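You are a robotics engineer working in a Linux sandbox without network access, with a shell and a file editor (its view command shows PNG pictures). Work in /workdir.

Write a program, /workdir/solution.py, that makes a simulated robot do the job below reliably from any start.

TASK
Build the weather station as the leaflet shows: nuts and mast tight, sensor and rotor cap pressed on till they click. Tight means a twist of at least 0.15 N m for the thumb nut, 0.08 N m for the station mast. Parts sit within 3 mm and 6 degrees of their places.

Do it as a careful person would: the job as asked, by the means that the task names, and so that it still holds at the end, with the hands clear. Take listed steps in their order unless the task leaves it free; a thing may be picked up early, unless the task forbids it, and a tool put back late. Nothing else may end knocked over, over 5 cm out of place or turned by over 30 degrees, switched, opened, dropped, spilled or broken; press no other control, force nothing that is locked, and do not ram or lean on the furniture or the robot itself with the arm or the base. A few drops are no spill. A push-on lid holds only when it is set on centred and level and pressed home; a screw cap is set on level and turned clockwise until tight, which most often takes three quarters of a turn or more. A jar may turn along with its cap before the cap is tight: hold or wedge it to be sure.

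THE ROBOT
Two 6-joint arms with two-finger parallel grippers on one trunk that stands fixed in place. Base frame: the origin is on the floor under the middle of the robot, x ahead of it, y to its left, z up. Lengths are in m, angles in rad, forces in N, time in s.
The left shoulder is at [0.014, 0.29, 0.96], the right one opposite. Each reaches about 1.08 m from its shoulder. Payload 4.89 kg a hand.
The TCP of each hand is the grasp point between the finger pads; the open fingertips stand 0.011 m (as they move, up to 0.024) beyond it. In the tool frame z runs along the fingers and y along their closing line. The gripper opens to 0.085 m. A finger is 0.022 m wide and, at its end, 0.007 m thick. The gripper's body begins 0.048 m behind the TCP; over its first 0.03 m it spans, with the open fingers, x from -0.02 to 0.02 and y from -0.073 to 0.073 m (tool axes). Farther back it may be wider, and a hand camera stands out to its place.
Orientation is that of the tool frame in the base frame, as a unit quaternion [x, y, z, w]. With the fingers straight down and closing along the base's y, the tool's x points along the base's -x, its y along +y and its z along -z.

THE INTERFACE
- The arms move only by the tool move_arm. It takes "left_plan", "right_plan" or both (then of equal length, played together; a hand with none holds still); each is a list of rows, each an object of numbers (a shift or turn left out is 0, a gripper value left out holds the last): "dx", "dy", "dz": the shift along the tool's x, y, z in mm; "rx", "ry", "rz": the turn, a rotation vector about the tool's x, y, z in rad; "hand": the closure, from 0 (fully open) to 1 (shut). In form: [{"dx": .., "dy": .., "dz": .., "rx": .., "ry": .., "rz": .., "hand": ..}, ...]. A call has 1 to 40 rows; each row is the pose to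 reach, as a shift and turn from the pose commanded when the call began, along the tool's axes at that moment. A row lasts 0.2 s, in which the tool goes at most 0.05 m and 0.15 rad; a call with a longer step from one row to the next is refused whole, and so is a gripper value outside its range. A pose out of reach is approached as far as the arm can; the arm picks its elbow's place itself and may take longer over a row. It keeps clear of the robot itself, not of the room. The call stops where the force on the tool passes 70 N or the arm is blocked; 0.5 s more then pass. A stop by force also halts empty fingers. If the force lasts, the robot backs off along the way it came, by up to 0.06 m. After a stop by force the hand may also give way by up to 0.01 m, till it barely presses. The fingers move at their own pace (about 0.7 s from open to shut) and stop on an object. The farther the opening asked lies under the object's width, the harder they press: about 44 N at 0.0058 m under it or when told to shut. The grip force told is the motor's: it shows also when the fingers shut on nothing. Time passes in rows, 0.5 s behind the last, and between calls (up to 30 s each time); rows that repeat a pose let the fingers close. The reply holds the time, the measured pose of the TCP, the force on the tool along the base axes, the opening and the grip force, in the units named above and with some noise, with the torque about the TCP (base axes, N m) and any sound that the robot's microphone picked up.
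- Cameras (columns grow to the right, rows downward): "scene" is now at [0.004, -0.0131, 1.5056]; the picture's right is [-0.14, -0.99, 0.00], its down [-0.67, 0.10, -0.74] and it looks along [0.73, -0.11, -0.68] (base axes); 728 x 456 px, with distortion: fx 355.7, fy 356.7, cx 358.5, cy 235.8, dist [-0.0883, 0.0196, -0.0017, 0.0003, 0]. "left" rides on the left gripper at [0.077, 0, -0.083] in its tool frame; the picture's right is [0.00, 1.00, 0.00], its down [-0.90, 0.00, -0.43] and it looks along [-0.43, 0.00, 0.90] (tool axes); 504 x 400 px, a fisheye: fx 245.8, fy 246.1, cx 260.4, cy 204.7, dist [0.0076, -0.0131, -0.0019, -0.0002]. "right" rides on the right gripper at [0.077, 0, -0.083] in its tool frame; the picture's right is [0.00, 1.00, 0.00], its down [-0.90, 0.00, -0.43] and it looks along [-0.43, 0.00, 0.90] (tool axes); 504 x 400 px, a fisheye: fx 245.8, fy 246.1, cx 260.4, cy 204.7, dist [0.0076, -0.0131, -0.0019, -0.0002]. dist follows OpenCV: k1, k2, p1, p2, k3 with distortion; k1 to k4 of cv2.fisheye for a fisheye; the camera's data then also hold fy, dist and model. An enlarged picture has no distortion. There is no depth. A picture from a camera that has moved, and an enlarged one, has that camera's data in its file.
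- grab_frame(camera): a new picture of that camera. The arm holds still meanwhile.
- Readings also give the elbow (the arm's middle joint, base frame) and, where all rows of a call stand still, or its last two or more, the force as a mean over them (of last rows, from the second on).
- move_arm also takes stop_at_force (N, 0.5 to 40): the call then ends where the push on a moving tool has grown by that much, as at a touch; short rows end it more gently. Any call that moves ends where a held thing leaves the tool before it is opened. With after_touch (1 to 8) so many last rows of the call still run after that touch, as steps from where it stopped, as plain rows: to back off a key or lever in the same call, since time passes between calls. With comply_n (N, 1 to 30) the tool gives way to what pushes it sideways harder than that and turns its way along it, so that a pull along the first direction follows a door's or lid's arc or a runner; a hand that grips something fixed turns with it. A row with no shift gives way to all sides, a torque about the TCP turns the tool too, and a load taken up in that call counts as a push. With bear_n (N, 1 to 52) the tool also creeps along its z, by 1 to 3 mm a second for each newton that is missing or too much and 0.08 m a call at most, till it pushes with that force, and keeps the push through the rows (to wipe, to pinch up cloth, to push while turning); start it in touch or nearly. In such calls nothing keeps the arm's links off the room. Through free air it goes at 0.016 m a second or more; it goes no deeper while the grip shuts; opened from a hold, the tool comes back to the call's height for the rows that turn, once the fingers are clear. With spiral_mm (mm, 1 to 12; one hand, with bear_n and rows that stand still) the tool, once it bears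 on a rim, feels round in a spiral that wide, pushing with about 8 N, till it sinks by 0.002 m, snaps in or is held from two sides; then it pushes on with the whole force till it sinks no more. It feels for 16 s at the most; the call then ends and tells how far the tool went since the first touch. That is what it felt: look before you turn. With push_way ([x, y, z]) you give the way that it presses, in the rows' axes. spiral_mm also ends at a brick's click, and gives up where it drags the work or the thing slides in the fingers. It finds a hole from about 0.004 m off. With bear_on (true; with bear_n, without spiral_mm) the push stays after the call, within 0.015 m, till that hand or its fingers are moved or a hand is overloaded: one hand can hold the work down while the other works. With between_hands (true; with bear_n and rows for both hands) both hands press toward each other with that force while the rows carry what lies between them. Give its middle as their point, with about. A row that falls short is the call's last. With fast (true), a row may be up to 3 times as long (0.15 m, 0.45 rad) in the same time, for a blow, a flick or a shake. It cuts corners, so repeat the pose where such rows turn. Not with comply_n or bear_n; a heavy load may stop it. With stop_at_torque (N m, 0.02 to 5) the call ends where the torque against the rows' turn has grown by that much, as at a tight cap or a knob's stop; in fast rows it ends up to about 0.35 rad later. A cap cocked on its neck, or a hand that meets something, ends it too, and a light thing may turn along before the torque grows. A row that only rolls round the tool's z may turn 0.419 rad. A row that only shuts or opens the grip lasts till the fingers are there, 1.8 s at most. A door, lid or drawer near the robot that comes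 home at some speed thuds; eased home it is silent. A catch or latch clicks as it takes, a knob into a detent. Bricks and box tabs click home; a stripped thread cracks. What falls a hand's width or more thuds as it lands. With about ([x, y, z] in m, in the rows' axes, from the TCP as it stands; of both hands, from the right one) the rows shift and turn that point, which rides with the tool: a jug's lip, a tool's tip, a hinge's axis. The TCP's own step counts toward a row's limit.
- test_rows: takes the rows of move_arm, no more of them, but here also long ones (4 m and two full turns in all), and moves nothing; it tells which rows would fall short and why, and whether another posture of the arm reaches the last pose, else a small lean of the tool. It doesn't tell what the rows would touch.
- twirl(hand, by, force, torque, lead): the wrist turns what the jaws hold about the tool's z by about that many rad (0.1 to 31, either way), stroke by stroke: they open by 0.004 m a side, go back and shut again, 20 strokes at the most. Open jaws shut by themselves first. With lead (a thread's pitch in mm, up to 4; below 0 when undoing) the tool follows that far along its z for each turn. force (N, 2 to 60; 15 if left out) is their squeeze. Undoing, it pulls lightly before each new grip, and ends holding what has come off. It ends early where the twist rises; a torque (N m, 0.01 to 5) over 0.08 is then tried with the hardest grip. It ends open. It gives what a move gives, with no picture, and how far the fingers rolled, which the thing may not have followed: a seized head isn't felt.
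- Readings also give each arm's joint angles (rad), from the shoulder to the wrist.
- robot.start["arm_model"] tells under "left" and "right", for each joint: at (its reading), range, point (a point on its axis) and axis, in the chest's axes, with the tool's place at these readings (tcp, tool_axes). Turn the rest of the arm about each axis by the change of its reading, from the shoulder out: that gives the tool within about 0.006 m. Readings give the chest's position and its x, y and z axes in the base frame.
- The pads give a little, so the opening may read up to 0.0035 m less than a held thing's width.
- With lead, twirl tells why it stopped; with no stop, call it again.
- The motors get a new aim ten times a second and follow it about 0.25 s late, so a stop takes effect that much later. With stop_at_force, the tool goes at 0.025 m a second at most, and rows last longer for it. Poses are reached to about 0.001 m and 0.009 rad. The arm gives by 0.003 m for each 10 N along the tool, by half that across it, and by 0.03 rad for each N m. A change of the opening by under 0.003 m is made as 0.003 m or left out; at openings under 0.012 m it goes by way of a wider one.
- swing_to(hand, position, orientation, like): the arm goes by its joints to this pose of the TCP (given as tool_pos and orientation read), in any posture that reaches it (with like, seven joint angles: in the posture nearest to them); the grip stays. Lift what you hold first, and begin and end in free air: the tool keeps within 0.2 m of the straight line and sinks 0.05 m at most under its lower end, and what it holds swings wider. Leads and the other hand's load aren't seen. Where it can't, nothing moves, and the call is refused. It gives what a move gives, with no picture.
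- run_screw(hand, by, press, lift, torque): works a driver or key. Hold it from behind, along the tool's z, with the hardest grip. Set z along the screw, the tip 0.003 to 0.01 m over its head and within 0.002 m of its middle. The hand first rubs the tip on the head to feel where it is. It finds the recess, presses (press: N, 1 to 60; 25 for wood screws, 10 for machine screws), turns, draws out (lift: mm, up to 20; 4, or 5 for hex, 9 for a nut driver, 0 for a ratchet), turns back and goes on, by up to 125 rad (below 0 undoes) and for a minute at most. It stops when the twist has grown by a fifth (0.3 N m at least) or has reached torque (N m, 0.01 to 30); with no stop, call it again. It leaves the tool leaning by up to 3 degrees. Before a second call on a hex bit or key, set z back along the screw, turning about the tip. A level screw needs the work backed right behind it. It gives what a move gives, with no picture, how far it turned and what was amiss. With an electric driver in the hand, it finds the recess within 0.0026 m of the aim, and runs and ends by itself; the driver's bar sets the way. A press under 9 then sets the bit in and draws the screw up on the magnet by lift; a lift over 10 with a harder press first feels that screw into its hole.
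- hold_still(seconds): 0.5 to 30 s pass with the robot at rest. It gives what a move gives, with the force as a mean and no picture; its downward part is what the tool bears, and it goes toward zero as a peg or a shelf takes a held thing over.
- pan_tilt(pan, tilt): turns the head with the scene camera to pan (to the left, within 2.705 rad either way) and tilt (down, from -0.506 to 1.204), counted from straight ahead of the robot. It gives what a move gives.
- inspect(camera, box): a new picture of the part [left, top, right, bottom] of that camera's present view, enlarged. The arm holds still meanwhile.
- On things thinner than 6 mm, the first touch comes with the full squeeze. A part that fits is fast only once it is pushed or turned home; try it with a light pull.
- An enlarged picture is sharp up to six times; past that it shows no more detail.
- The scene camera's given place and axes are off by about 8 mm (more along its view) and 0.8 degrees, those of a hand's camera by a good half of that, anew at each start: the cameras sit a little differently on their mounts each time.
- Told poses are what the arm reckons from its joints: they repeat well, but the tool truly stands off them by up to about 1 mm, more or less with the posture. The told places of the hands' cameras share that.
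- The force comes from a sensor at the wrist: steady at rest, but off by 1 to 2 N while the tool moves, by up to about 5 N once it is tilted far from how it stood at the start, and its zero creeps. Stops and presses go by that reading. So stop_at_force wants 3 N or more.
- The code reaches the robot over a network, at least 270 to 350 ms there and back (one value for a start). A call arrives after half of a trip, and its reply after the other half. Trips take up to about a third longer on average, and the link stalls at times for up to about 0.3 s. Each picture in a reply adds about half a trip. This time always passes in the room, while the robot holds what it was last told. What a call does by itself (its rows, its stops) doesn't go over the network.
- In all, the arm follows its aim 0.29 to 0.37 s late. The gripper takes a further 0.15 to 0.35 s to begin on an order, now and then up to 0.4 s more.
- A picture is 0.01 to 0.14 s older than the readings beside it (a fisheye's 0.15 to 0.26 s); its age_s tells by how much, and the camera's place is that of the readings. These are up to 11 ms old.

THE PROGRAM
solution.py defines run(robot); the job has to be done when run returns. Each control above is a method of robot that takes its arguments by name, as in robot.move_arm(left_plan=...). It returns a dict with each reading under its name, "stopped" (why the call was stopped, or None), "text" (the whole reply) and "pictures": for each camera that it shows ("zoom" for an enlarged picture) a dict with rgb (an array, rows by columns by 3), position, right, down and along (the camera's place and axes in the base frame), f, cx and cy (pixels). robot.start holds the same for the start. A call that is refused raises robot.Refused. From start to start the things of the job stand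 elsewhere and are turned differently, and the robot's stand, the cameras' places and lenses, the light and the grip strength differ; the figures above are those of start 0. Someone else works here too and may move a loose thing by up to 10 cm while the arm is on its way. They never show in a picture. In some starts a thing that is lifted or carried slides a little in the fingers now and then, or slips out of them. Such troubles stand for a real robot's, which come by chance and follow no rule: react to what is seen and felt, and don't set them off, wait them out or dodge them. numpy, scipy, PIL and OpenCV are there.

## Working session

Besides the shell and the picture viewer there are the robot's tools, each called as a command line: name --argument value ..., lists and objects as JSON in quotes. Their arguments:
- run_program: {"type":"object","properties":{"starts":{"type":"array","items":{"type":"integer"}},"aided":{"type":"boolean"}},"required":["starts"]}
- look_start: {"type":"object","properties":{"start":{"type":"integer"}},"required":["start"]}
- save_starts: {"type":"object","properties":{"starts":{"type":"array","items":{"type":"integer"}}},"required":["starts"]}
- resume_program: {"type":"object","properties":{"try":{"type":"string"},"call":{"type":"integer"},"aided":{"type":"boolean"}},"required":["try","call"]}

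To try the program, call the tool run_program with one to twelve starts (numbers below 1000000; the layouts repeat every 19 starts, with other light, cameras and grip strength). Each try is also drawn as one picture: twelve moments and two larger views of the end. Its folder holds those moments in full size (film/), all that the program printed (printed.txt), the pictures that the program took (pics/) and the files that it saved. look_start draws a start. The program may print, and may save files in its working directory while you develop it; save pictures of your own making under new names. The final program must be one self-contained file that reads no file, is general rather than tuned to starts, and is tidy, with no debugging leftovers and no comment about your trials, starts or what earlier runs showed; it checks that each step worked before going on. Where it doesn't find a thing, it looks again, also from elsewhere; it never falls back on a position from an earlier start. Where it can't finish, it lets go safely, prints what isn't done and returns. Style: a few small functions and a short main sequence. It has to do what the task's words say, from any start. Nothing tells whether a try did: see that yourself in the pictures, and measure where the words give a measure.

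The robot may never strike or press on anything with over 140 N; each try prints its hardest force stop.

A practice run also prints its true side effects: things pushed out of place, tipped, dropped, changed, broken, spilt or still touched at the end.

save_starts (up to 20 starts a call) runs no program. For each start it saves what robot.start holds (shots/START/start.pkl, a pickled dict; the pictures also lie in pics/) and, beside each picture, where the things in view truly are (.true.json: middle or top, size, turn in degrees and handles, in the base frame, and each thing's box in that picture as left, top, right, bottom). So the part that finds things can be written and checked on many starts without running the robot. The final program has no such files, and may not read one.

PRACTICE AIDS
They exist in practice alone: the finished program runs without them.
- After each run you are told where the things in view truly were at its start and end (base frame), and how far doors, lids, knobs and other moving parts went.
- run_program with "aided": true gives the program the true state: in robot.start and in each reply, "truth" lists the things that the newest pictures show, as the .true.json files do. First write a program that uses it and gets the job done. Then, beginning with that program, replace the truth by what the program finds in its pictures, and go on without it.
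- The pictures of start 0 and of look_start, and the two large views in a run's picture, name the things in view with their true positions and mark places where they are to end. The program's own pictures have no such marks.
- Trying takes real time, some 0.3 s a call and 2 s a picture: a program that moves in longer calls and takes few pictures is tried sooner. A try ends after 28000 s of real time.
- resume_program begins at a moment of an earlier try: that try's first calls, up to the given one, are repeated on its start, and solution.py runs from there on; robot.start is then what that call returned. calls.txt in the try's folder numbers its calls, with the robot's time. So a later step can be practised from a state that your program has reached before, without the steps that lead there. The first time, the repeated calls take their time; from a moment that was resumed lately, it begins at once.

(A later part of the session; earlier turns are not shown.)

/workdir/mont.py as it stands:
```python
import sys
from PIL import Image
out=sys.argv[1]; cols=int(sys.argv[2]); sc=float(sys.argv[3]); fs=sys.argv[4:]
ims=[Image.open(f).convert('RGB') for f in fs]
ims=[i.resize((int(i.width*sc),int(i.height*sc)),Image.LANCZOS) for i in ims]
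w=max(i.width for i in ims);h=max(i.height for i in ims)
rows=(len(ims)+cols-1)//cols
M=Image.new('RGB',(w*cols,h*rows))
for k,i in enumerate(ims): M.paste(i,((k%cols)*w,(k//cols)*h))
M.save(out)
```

View /workdir/tmp/a.png

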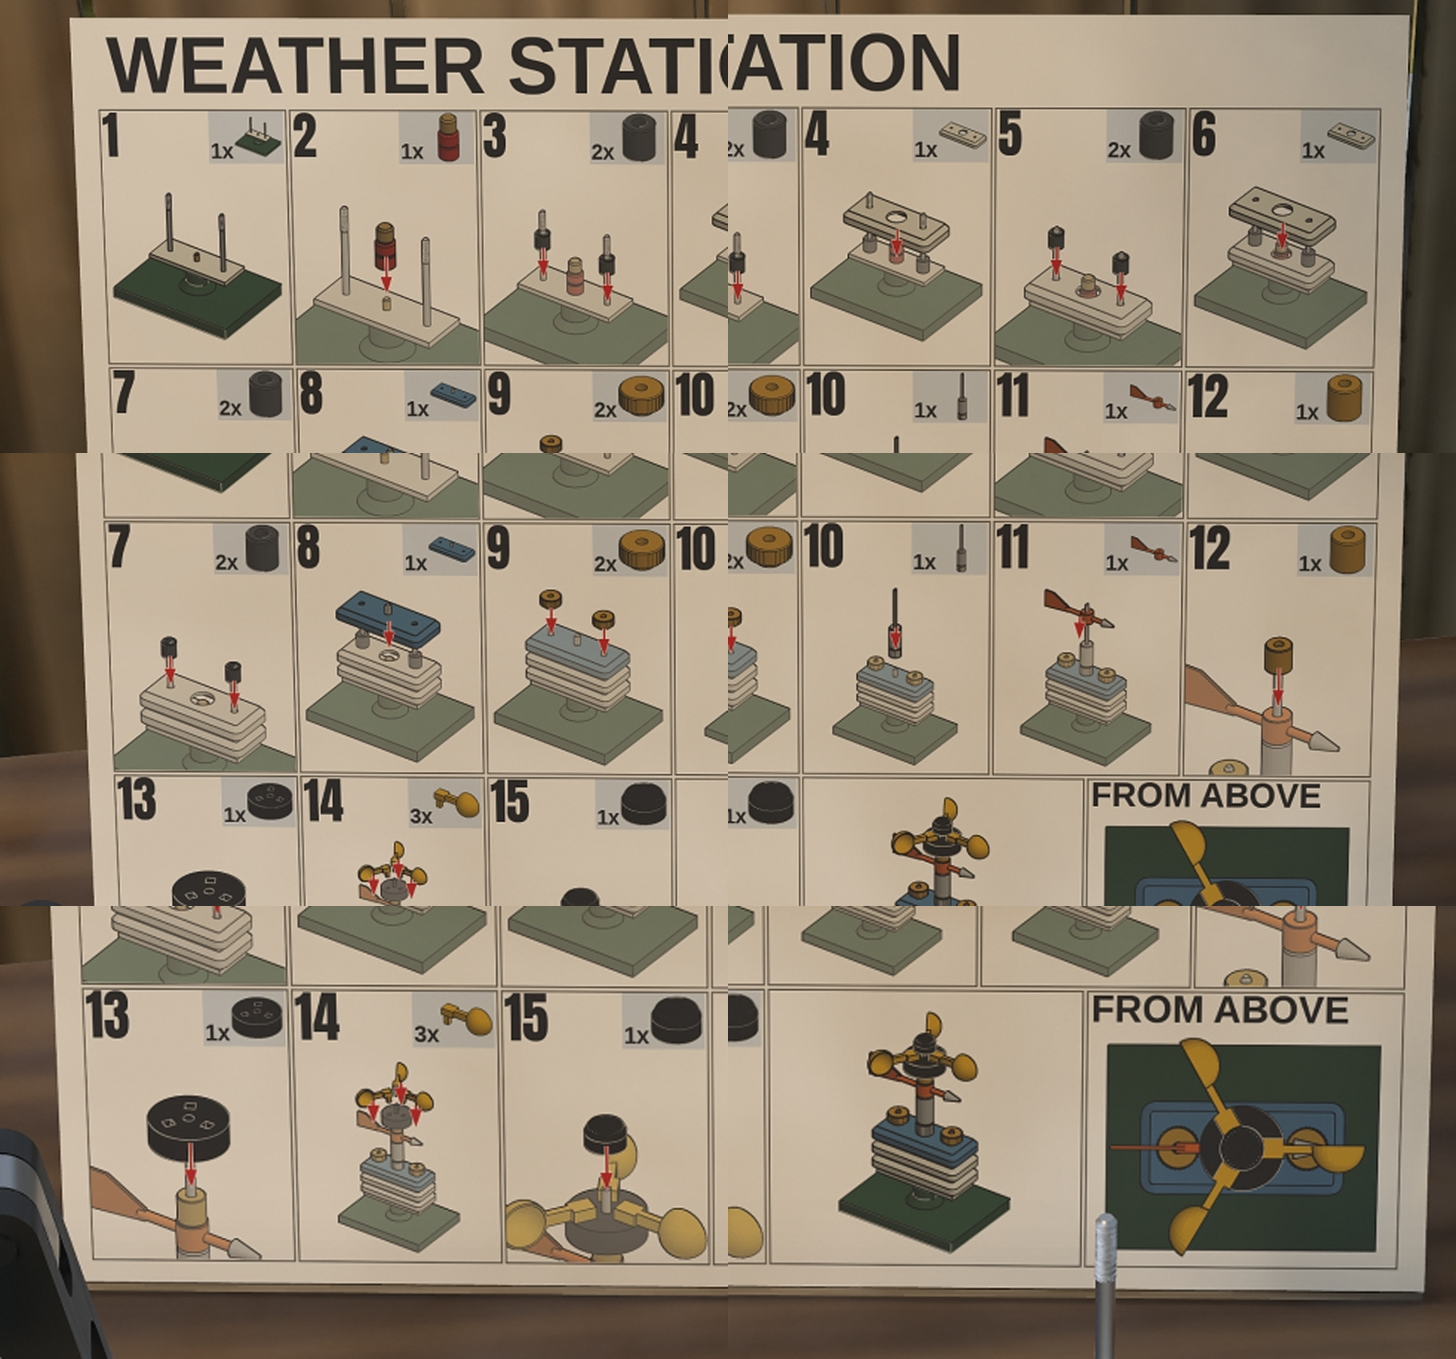

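View /workdir/tmp/b.png

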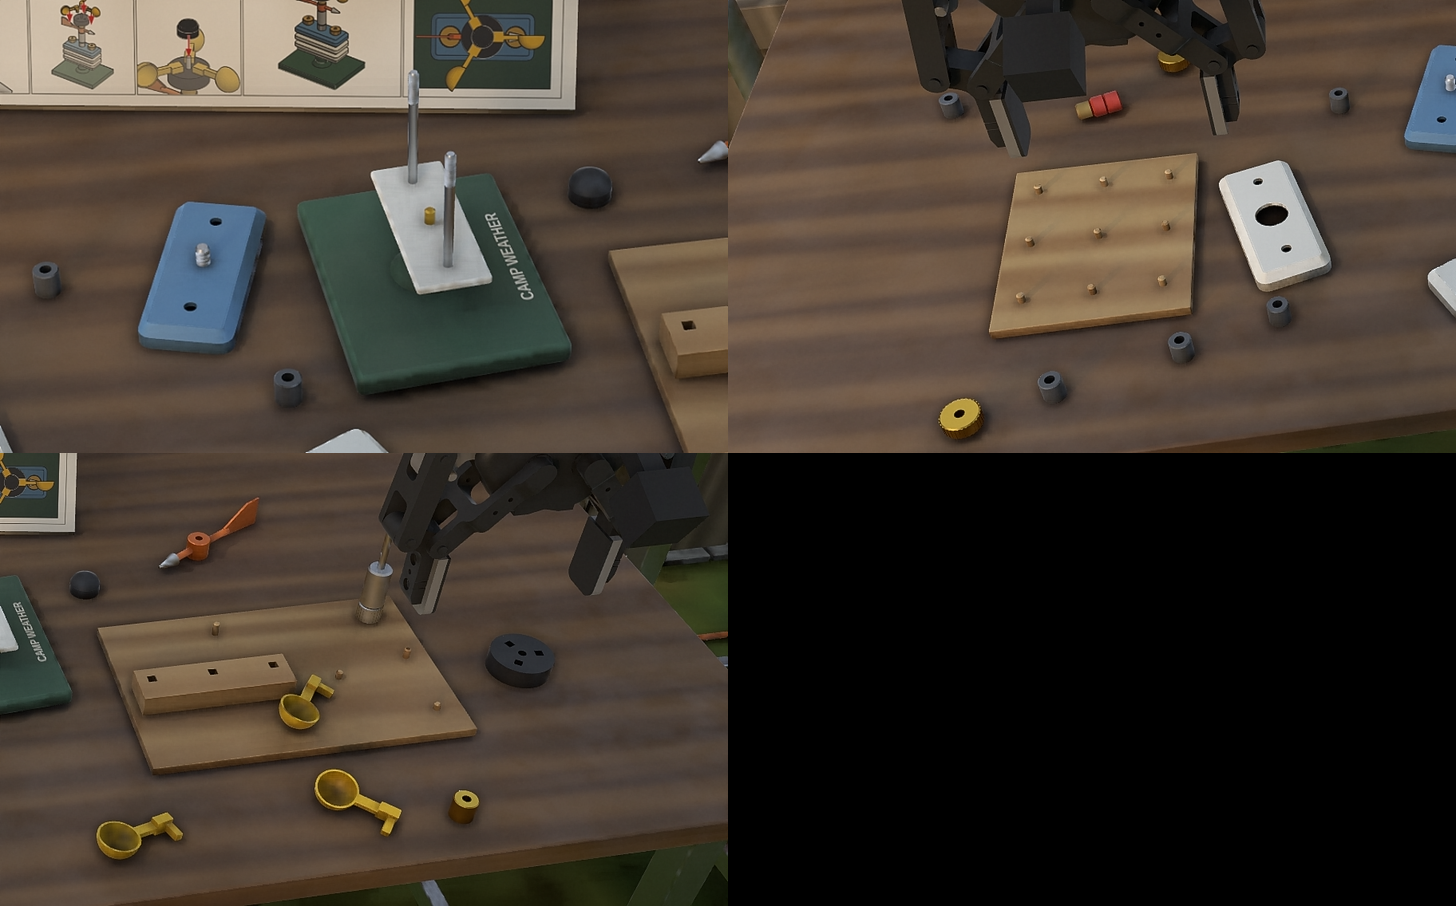

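```bash
cd /workdir; python3 - <<'E'
import json,glob,pickle
for s in range(19):
    d={}
    for c in ['scene','left','right']:
        for t in json.load(open(f'shots/{s}/pics/000_{c}.true.json'))['things']:
            d[(t['name'],tuple(t['centre']))]=t
    st=pickle.load(open(f'shots/{s}/start.pkl','rb'))
    print('==',s,st['left_tool_pos'],st['right_tool_pos'],st['chest position'],st['head pan, tilt'])
    if s<4:
      for k in sorted(d): t=d[k]; print('  ',t['name'],t['centre'],t['size'],t['yaw'],t['tilt'],t['foot_top_z'])
    else:
      from collections import Counter
      print(dict(Counter(k[0] for k in d)), [ (t['centre'],t['yaw'],t['size']) for k,t in d.items() if k[0]=='station foot'])
E
python3 - <<'E'
from PIL import Image
for g in range(2):
    M=Image.new('RGB',(3*660,4*330))
    for k in range(12):
        s=g*12+k
        if s>18: break
        i=Image.open(f'/workdir/shots/{s}/pics/000_scene.png').crop((130,100,570,320)).resize((660,330),Image.LANCZOS)
        M.paste(i,((k%3)*660,(k//3)*330))
    M.save(f'/workdir/tmp/s{g}.png')
E
```

```text
== 0 [0.5506, 0.1056, 1.0548] [0.5372, -0.4073, 1.0494] [-0.0001, -0.0, 0.9601] [-0.143, 0.742]
   rotor hub [0.785, -0.629, 0.748] [0.05, 0.05, 0.016] 140.0 0 [0.74, 0.756]
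   shield louvre [0.716, -0.094, 0.747] [0.12, 0.054, 0.014] -63.0 0 [0.74, 0.754]
   shield louvre [0.786, 0.075, 0.747] [0.12, 0.054, 0.014] -165.0 0 [0.74, 0.754]
   shield roof [0.906, -0.068, 0.753] [0.12, 0.054, 0.026] 163.0 0 [0.74, 0.766]
   shield spacer [0.654, 0.22, 0.748] [0.015, 0.015, 0.016] -5.0 0 [0.74, 0.756]
   shield spacer [0.674, 0.137, 0.748] [0.015, 0.015, 0.016] -108.0 0 [0.74, 0.756]
   shield spacer [0.695, 0.072, 0.748] [0.015, 0.015, 0.016] 75.0 0 [0.74, 0.756]
   shield spacer [0.801, -0.103, 0.748] [0.015, 0.015, 0.016] 88.0 0 [0.74, 0.756]
   shield spacer [0.913, 0.021, 0.748] [0.015, 0.015, 0.016] -134.0 0 [0.74, 0.756]
   shield spacer [0.96, 0.329, 0.748] [0.015, 0.015, 0.016] -37.0 0 [0.74, 0.756]
   spindle collar [0.638, -0.512, 0.749] [0.018, 0.017, 0.018] 122.0 0 [0.74, 0.758]
   station foot [0.877, -0.193, 0.802] [0.16, 0.12, 0.125] 4.0 0 [0.74, 0.865]
   wind cup [0.651, -0.268, 0.747] [0.063, 0.02, 0.033] 112.0 90 [0.732, 0.763]
   wind cup [0.657, -0.436, 0.748] [0.063, 0.02, 0.033] 53.0 76 [0.729, 0.766]
   wind cup [0.757, -0.432, 0.756] [0.063, 0.02, 0.033] 144.0 76 [0.737, 0.774]
   wind vane [0.988, -0.43, 0.754] [0.128, 0.019, 0.028] 120.0 0 [0.74, 0.768]
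== 1 [0.5974, 0.2122, 1.0749] [0.6896, -0.3535, 0.9956] [0.0001, -0.0001, 0.9599] [-0.136, 0.773]
   rotor hub [0.825, -0.231, 0.748] [0.05, 0.05, 0.016] 141.0 0 [0.74, 0.756]
   shield louvre [0.683, 0.349, 0.747] [0.12, 0.054, 0.014] 71.0 0 [0.74, 0.754]
   shield louvre [0.716, 0.037, 0.747] [0.12, 0.054, 0.014] -5.0 0 [0.74, 0.754]
   shield roof [0.861, -0.032, 0.753] [0.12, 0.054, 0.026] 142.0 0 [0.74, 0.766]
   shield spacer [0.675, 0.125, 0.748] [0.015, 0.015, 0.016] -15.0 0 [0.74, 0.756]
   shield spacer [0.828, 0.148, 0.756] [0.015, 0.015, 0.016] -165.0 0 [0.748, 0.764]
   shield spacer [0.838, 0.358, 0.748] [0.015, 0.015, 0.016] -146.0 0 [0.74, 0.756]
   shield spacer [0.839, 0.064, 0.748] [0.015, 0.015, 0.016] 53.0 0 [0.74, 0.756]
   shield spacer [0.967, 0.215, 0.748] [0.015, 0.015, 0.016] 81.0 0 [0.74, 0.756]
   shield spacer [1.031, 0.082, 0.748] [0.015, 0.015, 0.016] 156.0 0 [0.74, 0.756]
   spindle collar [0.917, -0.286, 0.749] [0.018, 0.017, 0.018] 62.0 0 [0.74, 0.758]
   station foot [0.691, -0.13, 0.802] [0.16, 0.12, 0.125] -97.0 0 [0.74, 0.865]
   wind cup [0.665, -0.516, 0.75] [0.063, 0.02, 0.033] -113.0 90 [0.74, 0.76]
   wind cup [0.671, -0.266, 0.747] [0.063, 0.02, 0.033] -112.0 90 [0.732, 0.763]
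   wind cup [0.738, -0.617, 0.747] [0.063, 0.02, 0.033] 75.0 90 [0.732, 0.763]
   wind vane [1.005, -0.061, 0.754] [0.128, 0.019, 0.028] -112.0 0 [0.74, 0.768]
== 2 [0.6319, 0.1687, 1.0721] [0.5066, -0.2402, 1.0769] [0.0, -0.0002, 0.9598] [-0.072, 0.766]
   rotor hub [1.037, -0.241, 0.748] [0.05, 0.05, 0.016] -29.0 0 [0.74, 0.756]
   shield louvre [0.736, 0.007, 0.747] [0.12, 0.054, 0.014] 72.0 0 [0.74, 0.754]
   shield louvre [0.953, 0.123, 0.747] [0.12, 0.054, 0.014] 101.0 0 [0.74, 0.754]
   shield roof [0.888, -0.029, 0.753] [0.12, 0.054, 0.026] 176.0 0 [0.74, 0.766]
   shield spacer [0.63, -0.025, 0.748] [0.015, 0.015, 0.016] 109.0 0 [0.74, 0.756]
   shield spacer [0.666, 0.152, 0.748] [0.015, 0.015, 0.016] -96.0 0 [0.74, 0.756]
   shield spacer [0.75, 0.302, 0.748] [0.015, 0.015, 0.016] -69.0 0 [0.74, 0.756]
   shield spacer [0.775, 0.099, 0.748] [0.015, 0.015, 0.016] -34.0 0 [0.74, 0.756]
   shield spacer [0.879, 0.13, 0.747] [0.015, 0.015, 0.016] -119.0 90 [0.737, 0.757]
   shield spacer [0.899, 0.285, 0.748] [0.015, 0.015, 0.016] -120.0 0 [0.74, 0.756]
   spindle collar [0.637, -0.459, 0.749] [0.018, 0.017, 0.018] 0.0 0 [0.74, 0.758]
   station foot [0.709, -0.157, 0.802] [0.16, 0.12, 0.125] -166.0 0 [0.74, 0.865]
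   wind cup [0.71, -0.271, 0.748] [0.063, 0.02, 0.033] 58.0 76 [0.729, 0.766]
   wind cup [0.79, -0.581, 0.747] [0.063, 0.02, 0.033] -164.0 90 [0.732, 0.763]
   wind cup [0.914, -0.555, 0.747] [0.063, 0.02, 0.033] -118.0 90 [0.732, 0.763]
   wind vane [0.937, -0.253, 0.754] [0.128, 0.019, 0.028] 110.0 0 [0.74, 0.768]
== 3 [0.5628, 0.2426, 1.0027] [0.6779, -0.3791, 1.0021] [0.0, 0.0001, 0.96] [-0.215, 0.744]
   rotor hub [0.653, -0.293, 0.748] [0.05, 0.05, 0.016] 162.0 0 [0.74, 0.756]
   shield louvre [0.695, 0.046, 0.747] [0.12, 0.054, 0.014] 89.0 0 [0.74, 0.754]
   shield louvre [0.702, -0.136, 0.747] [0.12, 0.054, 0.014] 161.0 0 [0.74, 0.754]
   shield roof [0.878, 0.022, 0.753] [0.12, 0.054, 0.026] -98.0 0 [0.74, 0.766]
   shield spacer [0.629, 0.264, 0.748] [0.015, 0.015, 0.016] 3.0 0 [0.74, 0.756]
   shield spacer [0.642, 0.299, 0.748] [0.015, 0.015, 0.016] -126.0 0 [0.74, 0.756]
   shield spacer [0.78, -0.056, 0.748] [0.015, 0.015, 0.016] -132.0 0 [0.74, 0.756]
   shield spacer [0.817, -0.034, 0.748] [0.015, 0.015, 0.016] -82.0 0 [0.74, 0.756]
   shield spacer [0.941, -0.003, 0.748] [0.015, 0.015, 0.016] -137.0 0 [0.74, 0.756]
   shield spacer [0.985, -0.001, 0.748] [0.015, 0.015, 0.016] 46.0 0 [0.74, 0.756]
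   spindle collar [0.741, -0.245, 0.749] [0.018, 0.017, 0.018] 12.0 0 [0.74, 0.758]
   station foot [0.868, -0.176, 0.802] [0.16, 0.12, 0.125] -86.0 0 [0.74, 0.865]
   wind cup [0.728, -0.578, 0.747] [0.063, 0.02, 0.033] 70.0 90 [0.732, 0.763]
   wind cup [0.952, -0.395, 0.747] [0.063, 0.02, 0.033] -175.0 90 [0.732, 0.763]
   wind cup [0.961, -0.219, 0.747] [0.063, 0.02, 0.033] -95.0 90 [0.732, 0.763]
   wind vane [0.967, -0.525, 0.754] [0.128, 0.019, 0.028] 150.0 0 [0.74, 0.768]
== 4 [0.6253, 0.1963, 1.0717] [0.6252, -0.374, 1.044] [0.0001, -0.0002, 0.96] [-0.105, 0.733]
{'station foot': 1, 'shield louvre': 2, 'shield roof': 1, 'shield spacer': 6, 'wind vane': 1, 'spindle collar': 1, 'rotor hub': 1, 'wind cup': 3} [([0.961, -0.161, 0.802], 131.0, [0.16, 0.12, 0.125])]
== 5 [0.6434, 0.0649, 0.9955] [0.5641, -0.3867, 0.994] [-0.0001, -0.0, 0.9601] [-0.206, 0.764]
{'station foot': 1, 'shield louvre': 2, 'shield roof': 1, 'shield spacer': 6, 'wind vane': 1, 'spindle collar': 1, 'rotor hub': 1, 'wind cup': 3} [([0.838, -0.168, 0.802], -179.0, [0.16, 0.12, 0.125])]
== 6 [0.5449, 0.1312, 1.0563] [0.6439, -0.396, 1.0506] [0.0001, -0.0002, 0.96] [-0.147, 0.763]
{'station foot': 1, 'shield louvre': 2, 'shield roof': 1, 'shield spacer': 6, 'wind vane': 1, 'spindle collar': 1, 'rotor hub': 1, 'wind cup': 3} [([0.821, -0.129, 0.802], -88.0, [0.16, 0.12, 0.125])]
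== 7 [0.5497, 0.1091, 1.0653] [0.5609, -0.3908, 1.0128] [0.0002, 0.0001, 0.9601] [-0.239, 0.747]
{'station foot': 1, 'shield louvre': 2, 'shield roof': 1, 'shield spacer': 6, 'wind vane': 1, 'spindle collar': 1, 'rotor hub': 1, 'wind cup': 3} [([0.905, -0.267, 0.802], -4.0, [0.16, 0.12, 0.125])]
== 8 [0.5607, 0.002, 0.9947] [0.4801, -0.4357, 1.0303] [0.0001, -0.0001, 0.9599] [-0.213, 0.77]
{'station foot': 1, 'shield louvre': 2, 'shield roof': 1, 'shield spacer': 6, 'wind vane': 1, 'spindle collar': 1, 'rotor hub': 1, 'wind cup': 3} [([0.84, -0.2, 0.802], -90.0, [0.16, 0.12, 0.125])]
== 9 [0.6424, 0.1536, 1.0318] [0.5211, -0.3324, 1.0875] [-0.0001, 0.0002, 0.96] [-0.206, 0.766]
{'station foot': 1, 'shield louvre': 2, 'shield roof': 1, 'shield spacer': 6, 'wind vane': 1, 'spindle collar': 1, 'rotor hub': 1, 'wind cup': 3} [([0.887, -0.15, 0.802], -91.0, [0.16, 0.12, 0.125])]
== 10 [0.5487, 0.1191, 0.9858] [0.6615, -0.3377, 1.0468] [-0.0001, 0.0, 0.9598] [-0.105, 0.764]
{'station foot': 1, 'shield louvre': 2, 'shield roof': 1, 'shield spacer': 6, 'wind vane': 1, 'spindle collar': 1, 'rotor hub': 1, 'wind cup': 3} [([0.812, -0.129, 0.802], 7.0, [0.16, 0.12, 0.125])]
== 11 [0.6118, 0.1396, 1.0031] [0.6238, -0.376, 1.0507] [-0.0002, -0.0, 0.9601] [-0.051, 0.738]
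{'station foot': 1, 'shield louvre': 2, 'shield roof': 1, 'shield spacer': 5, 'wind vane': 1, 'spindle collar': 1, 'rotor hub': 1, 'wind cup': 3, 'air sensor': 1} [([0.955, -0.195, 0.802], 160.0, [0.16, 0.12, 0.125])]
== 12 [0.6118, 0.213, 1.0299] [0.6127, -0.3849, 1.066] [-0.0, 0.0, 0.9599] [-0.127, 0.759]
{'station foot': 1, 'shield louvre': 2, 'shield roof': 1, 'shield spacer': 6, 'wind vane': 1, 'spindle collar': 1, 'rotor hub': 1, 'wind cup': 3} [([0.857, -0.175, 0.802], 168.0, [0.16, 0.12, 0.125])]
== 13 [0.5858, 0.1126, 1.0121] [0.6794, -0.4317, 1.0686] [0.0001, 0.0001, 0.96] [-0.206, 0.737]
{'station foot': 1, 'shield louvre': 2, 'shield roof': 1, 'shield spacer': 6, 'wind vane': 1, 'spindle collar': 1, 'rotor hub': 1, 'wind cup': 3} [([0.941, -0.219, 0.802], 171.0, [0.16, 0.12, 0.125])]
== 14 [0.5241, 0.1976, 1.0739] [0.61, -0.286, 0.987] [0.0001, 0.0001, 0.9599] [-0.164, 0.749]
{'station foot': 1, 'shield louvre': 2, 'shield roof': 1, 'shield spacer': 6, 'wind vane': 1, 'spindle collar': 1, 'rotor hub': 1, 'wind cup': 3} [([0.839, -0.07, 0.802], 83.0, [0.16, 0.12, 0.125])]
== 15 [0.6398, 0.168, 1.0213] [0.6151, -0.3419, 1.0084] [0.0002, 0.0001, 0.96] [-0.15, 0.766]
{'station foot': 1, 'shield louvre': 2, 'shield roof': 1, 'shield spacer': 5, 'wind vane': 1, 'spindle collar': 1, 'rotor hub': 1, 'wind cup': 3, 'air sensor': 1} [([0.784, -0.153, 0.802], -90.0, [0.16, 0.12, 0.125])]
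== 16 [0.5375, 0.1574, 1.0105] [0.6905, -0.3858, 1.0202] [0.0001, 0.0001, 0.9601] [-0.374, 0.553]
{'station foot': 1, 'shield louvre': 2, 'shield roof': 1, 'shield spacer': 6, 'wind vane': 1, 'spindle collar': 1, 'rotor hub': 1, 'wind cup': 3} [([0.79, -0.235, 0.802], 13.0, [0.16, 0.12, 0.125])]
== 17 [0.6742, 0.2195, 1.0411] [0.5753, -0.321, 1.0553] [0.0001, 0.0001, 0.9601] [-0.148, 0.757]
{'station foot': 1, 'shield louvre': 2, 'shield roof': 1, 'shield spacer': 6, 'wind vane': 1, 'spindle collar': 1, 'rotor hub': 1, 'wind cup': 3} [([0.849, -0.197, 0.802], -92.0, [0.16, 0.12, 0.125])]
== 18 [0.5578, 0.0555, 1.0657] [0.5368, -0.4044, 1.0514] [0.0001, -0.0001, 0.9601] [-0.206, 0.757]
{'station foot': 1, 'shield louvre': 2, 'shield roof': 1, 'shield spacer': 6, 'wind vane': 1, 'spindle collar': 1, 'rotor hub': 1, 'wind cup': 3} [([0.919, -0.241, 0.802], 160.0, [0.16, 0.12, 0.125])]
```

View /workdir/tmp/s0.png

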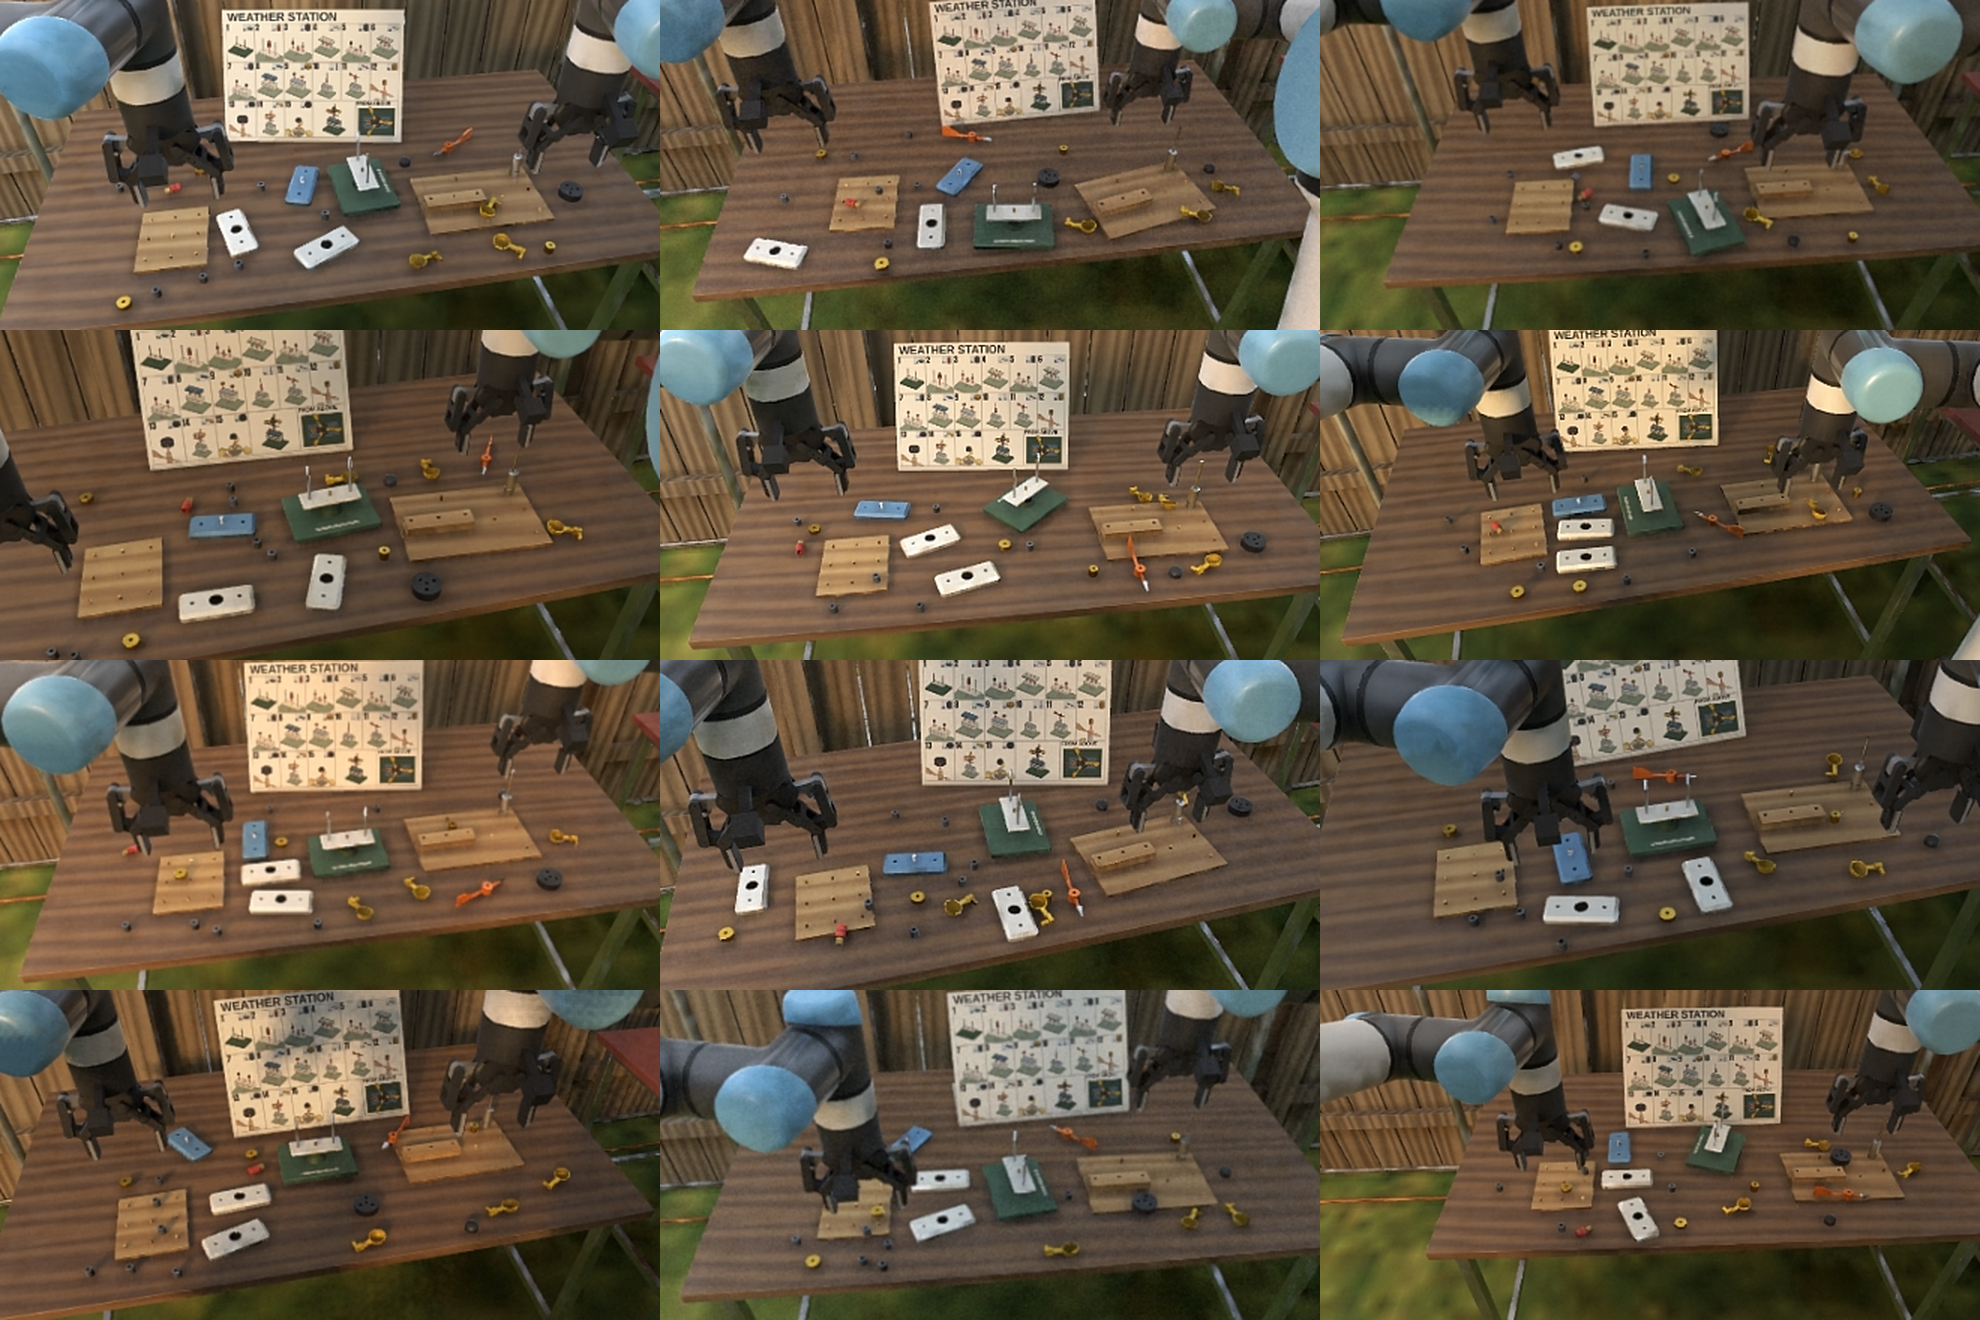

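```bash
cd /workdir; cat > solution.py <<'E'
import numpy as np, json
from scipy.spatial.transform import Rotation as Rot
def rows(st, side, p):
    R=Rot.from_quat(st[side+'_orientation']).as_matrix()
    d=R.T@(np.array(p)-st[side+'_tool_pos'])*1000
    return [dict(dx=d[0]*k/14,dy=d[1]*k/14,dz=d[2]*k/14) for k in range(1,15)]
def run(robot):
    st=robot.start
    r=robot.move_arm(left_plan=rows(st,'left',[0.5,0.55,1.15]),right_plan=rows(st,'right',[0.42,-0.75,1.15]))
    print(r['text'],list(r['pictures']))
    r=robot.pan_tilt(pan=-0.15,tilt=0.75)
    print(r['text'],list(r['pictures']))
    r=robot.grab_frame(camera='scene')
    p=r['pictures']['scene']
    def proj(X):
        d=np.array(X)-p['position']; return p['cx']+p['f']*(d@p['right'])/(d@p['along']),p['cy']+p['fy']*(d@p['down'])/(d@p['along'])
    T={}
    w,h=170,106
    u0,v0=proj([0.82,-0.13,0.74])
    for j in (-0.45,0.45):
      for i in (-0.95,0,0.95):
        u,v=u0+i*w*0.9,v0+j*h*0.9
        r=robot.inspect(camera='scene',box=[int(u-w/2),int(v-h/2),int(u-w/2)+w,int(v-h/2)+h])
        for t in r['truth']: T[t['name'],tuple(t['centre'])]=t
    json.dump(list(T.values()),open('truth.json','w'))
    print(len(T))
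E
```

```text
(no output)
```

run_program --starts '[0]' --aided true

```text
start 0: the program ran to its end; ended at 9 s after 9 calls; force stops 0; side effects: none; picture: runs/003_start0/film.png
truly, at the start (base frame, m): station foot middle [0.877, -0.193, 0.802], turned 4.0 degrees; shield louvre middle [0.716, -0.094, 0.747], turned -63.0 degrees; shield louvre middle [0.786, 0.075, 0.747], turned -165.0 degrees; shield roof middle [0.906, -0.068, 0.753], turned 163.0 degrees; shield spacer middle [0.654, 0.22, 0.748], turned -5.0 degrees; shield spacer middle [0.674, 0.137, 0.748], turned -108.0 degrees; shield spacer middle [0.695, 0.072, 0.748], turned 75.0 degrees; shield spacer middle [0.96, 0.329, 0.748], turned -37.0 degrees; shield spacer middle [0.801, -0.103, 0.748], turned 88.0 degrees; shield spacer middle [0.913, 0.021, 0.748], turned -134.0 degrees; wind vane middle [0.988, -0.43, 0.754], turned 120.0 degrees; spindle collar middle [0.638, -0.512, 0.749], turned 122.0 degrees; rotor hub middle [0.785, -0.629, 0.748], turned 140.0 degrees; wind cup middle [0.657, -0.436, 0.748], turned 53.0 degrees; wind cup middle [0.757, -0.432, 0.756], turned 144.0 degrees; wind cup middle [0.651, -0.268, 0.747], turned 112.0 degrees
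truly, at the end (base frame, m): station foot middle [0.877, -0.193, 0.802], turned 4.0 degrees; shield louvre middle [0.716, -0.094, 0.747], turned -63.0 degrees; shield louvre middle [0.786, 0.075, 0.747], turned -165.0 degrees; shield roof middle [0.906, -0.068, 0.753], turned 163.0 degrees; shield spacer middle [0.654, 0.22, 0.748], turned -5.0 degrees; shield spacer middle [0.674, 0.137, 0.748], turned -108.0 degrees; shield spacer middle [0.695, 0.072, 0.748], turned 75.0 degrees; shield spacer middle [0.96, 0.329, 0.748], turned -37.0 degrees; shield spacer middle [0.801, -0.103, 0.748], turned 88.0 degrees; shield spacer middle [0.913, 0.021, 0.748], turned -134.0 degrees; wind vane middle [0.988, -0.43, 0.754], turned 120.0 degrees; spindle collar middle [0.638, -0.512, 0.749], turned 122.0 degrees; rotor hub middle [0.785, -0.629, 0.748], turned 140.0 degrees; wind cup middle [0.657, -0.436, 0.748], turned 53.0 degrees; wind cup middle [0.757, -0.432, 0.756], turned 144.0 degrees; wind cup middle [0.651, -0.268, 0.747], turned 112.0 degrees
t: 3.6
left_tool_pos: [0.5002, 0.5504, 1.1505]
left_orientation: [0.0, 1.0, -0.002, 0.001]
left_ft_force: [-0.2, -0.4, -0.5]
left_wrist_torque: [0.06, -0.05, 0.01]
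left_width: 0.0851
left_finger_force: 0.1
left_joint angles: [-0.586, -0.126, 0.0, 1.669, 1.543, 1.567, -0.586]
left_elbow: [0.0199, 0.385, 1.3821]
right_tool_pos: [0.4199, -0.7502, 1.1499]
right_orientation: [-0.001, 1.0, 0.0, 0.001]
right_ft_force: [-0.8, 0.1, -0.5]
right_wrist_torque: [0.01, -0.1, -0.02]
right_width: 0.0851
right_finger_force: 0.1
right_joint angles: [-1.021, -0.052, 0.0, 1.604, 1.553, 1.569, -1.021]
right_elbow: [0.054, -0.397, 1.3839]
left joints allow a turn about the tool's z of: [2.443, -3.491]
right joints allow a turn about the tool's z of: [4.014, -1.92]
chest position: [-0.0001, -0.0, 0.9601]
chest axes: [[1.0, 0.0, 0.0], [0.0, 1.0, -0.0001], [0.0, 0.0001, 1.0]]
head pan, tilt: [-0.143, 0.742] []
t: 5.0
left_tool_pos: [0.5004, 0.55, 1.1505]
left_orientation: [0.0, 1.0, 0.0, 0.001]
left_ft_force: [-0.4, -0.1, 0.0]
left_wrist_torque: [0.01, -0.07, 0.0]
left_width: 0.0851
left_finger_force: 0.0
left_joint angles: [-0.585, -0.126, 0.0, 1.669, 1.545, 1.569, -0.585]
left_elbow: [0.0199, 0.385, 1.3821]
right_tool_pos: [0.4198, -0.7504, 1.1495]
right_orientation: [0.0, 1.0, -0.001, 0.0]
right_ft_force: [-0.9, 0.0, -0.1]
right_wrist_torque: [0.01, -0.13, -0.02]
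right_width: 0.0851
right_finger_force: 0.0
right_joint angles: [-1.021, -0.052, 0.0, 1.606, 1.553, 1.571, -1.021]
right_elbow: [0.054, -0.397, 1.3839]
chest position: [-0.0001, -0.0, 0.9601]
chest axes: [[1.0, 0.0, 0.0], [0.0, 1.0, 0.0], [0.0, 0.0, 1.0]]
head pan, tilt: [-0.15, 0.749] []
16
```

```bash
cd /workdir; ls runs/003_start0 runs/003_start0/pics; python3 mont.py tmp/a.png 3 0.9 runs/003_start0/pics/*_zoom.png; cat runs/003_start0/pics/003_zoom.json
```

```text
runs/003_start0:
calls.txt
film
film.png
pics
printed.txt
solution.py
truth.json

runs/003_start0/pics:
000_left.json
000_left.png
000_right.json
000_right.png
000_scene.json
000_scene.png
003_scene.json
003_scene.png
004_zoom.json
004_zoom.png
005_zoom.json
005_zoom.png
006_zoom.json
006_zoom.png
007_zoom.json
007_zoom.png
008_zoom.json
008_zoom.png
009_zoom.json
009_zoom.pngcat: runs/003_start0/pics/003_zoom.json: No such file or directory
```

View /workdir/tmp/a.png

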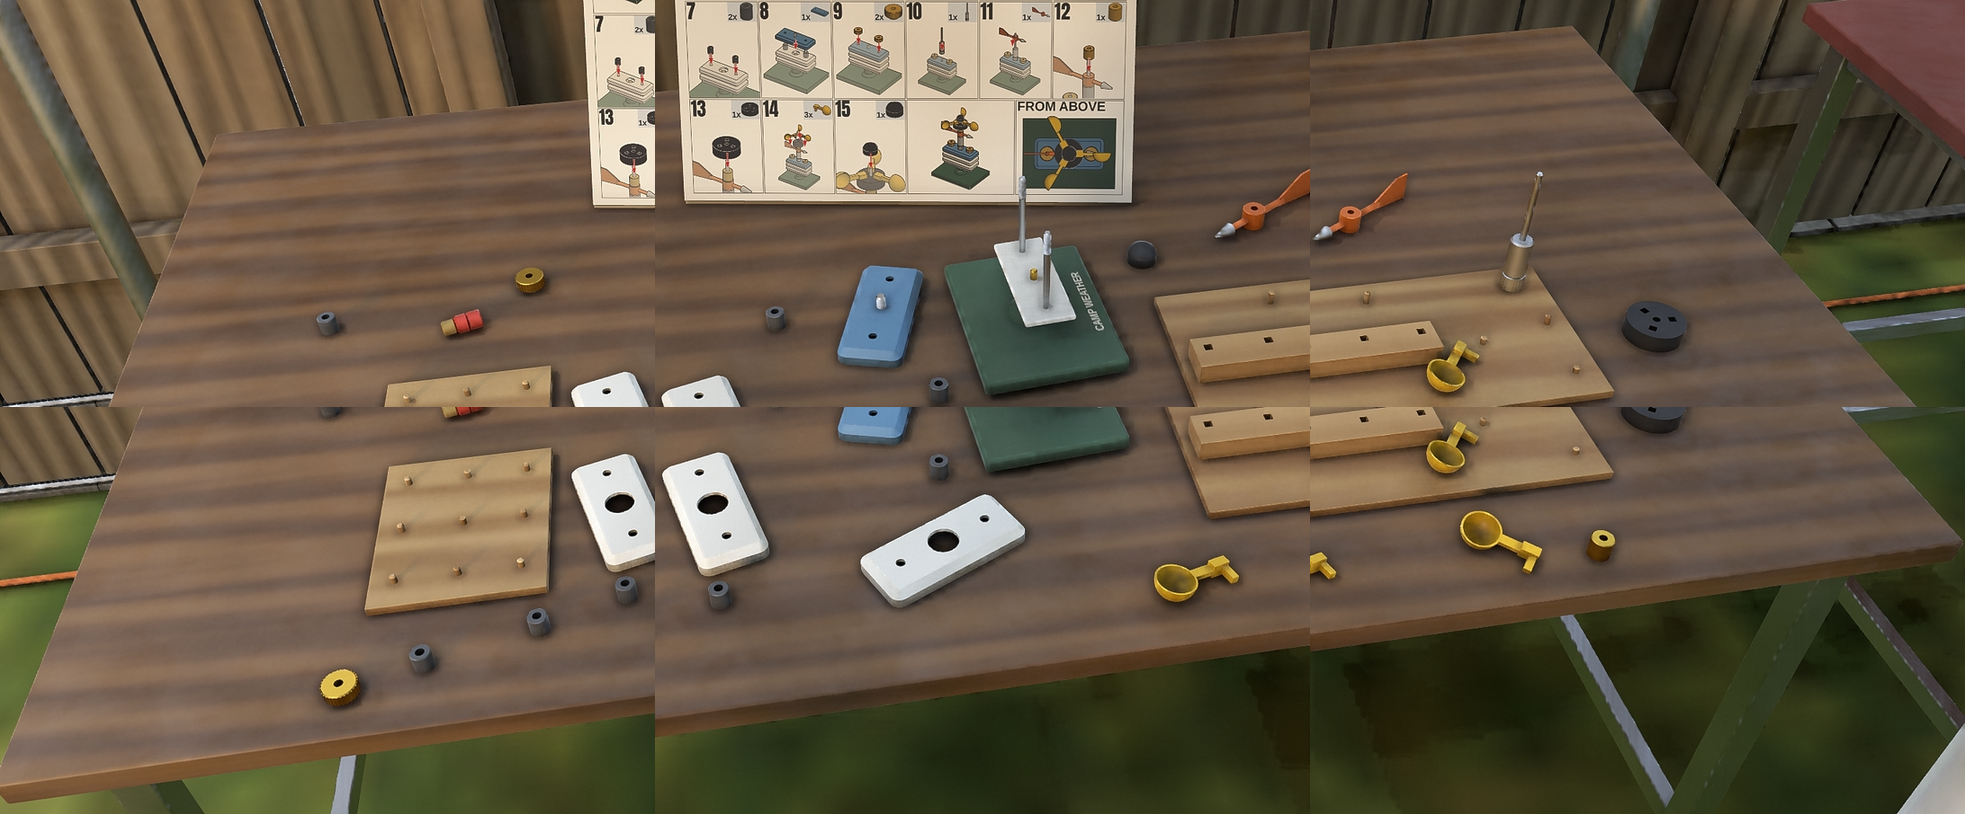

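```bash
cd /workdir; cat > solution.py <<'E'
import numpy as np, json
from scipy.spatial.transform import Rotation as Rot
def rows(st, side, p):
    R=Rot.from_quat(st[side+'_orientation']).as_matrix()
    d=R.T@(np.array(p)-st[side+'_tool_pos'])*1000
    return [dict(dx=d[0]*k/16,dy=d[1]*k/16,dz=d[2]*k/16) for k in range(1,17)]
def run(robot):
    st=robot.start
    r=robot.move_arm(left_plan=rows(st,'left',[0.5,0.58,1.15]),right_plan=rows(st,'right',[0.42,-0.78,1.15]))
    r=robot.pan_tilt(pan=-0.15,tilt=0.75)
    r=robot.grab_frame(camera='scene')
    p=r['pictures']['scene']
    import cv2
    def proj(X):
        R=np.array([p['right'],p['down'],p['along']])
        d=R@(np.array(X)-p['position'])
        K=np.array([[p['f'],0,p['cx']],[0,p['fy'],p['cy']],[0,0,1]])
        return cv2.projectPoints(d[None],np.zeros(3),np.zeros(3),K,np.array(p['dist']))[0].ravel()
    T={}
    w,h=140,88
    for x,ys in ((0.97,(0.28,-0.10,-0.50)),(0.69,(0.30,0.02,-0.27,-0.56))):
      for y in ys:
        u,v=proj([x,y,0.75])
        r=robot.inspect(camera='scene',box=[int(u-w/2),int(v-h/2),int(u-w/2)+w,int(v-h/2)+h])
        for t in r['truth']: T[t['name'],tuple(t['centre'])]=t
    json.dump(list(T.values()),open('truth.json','w'))
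E
```

```text
(no output)
```

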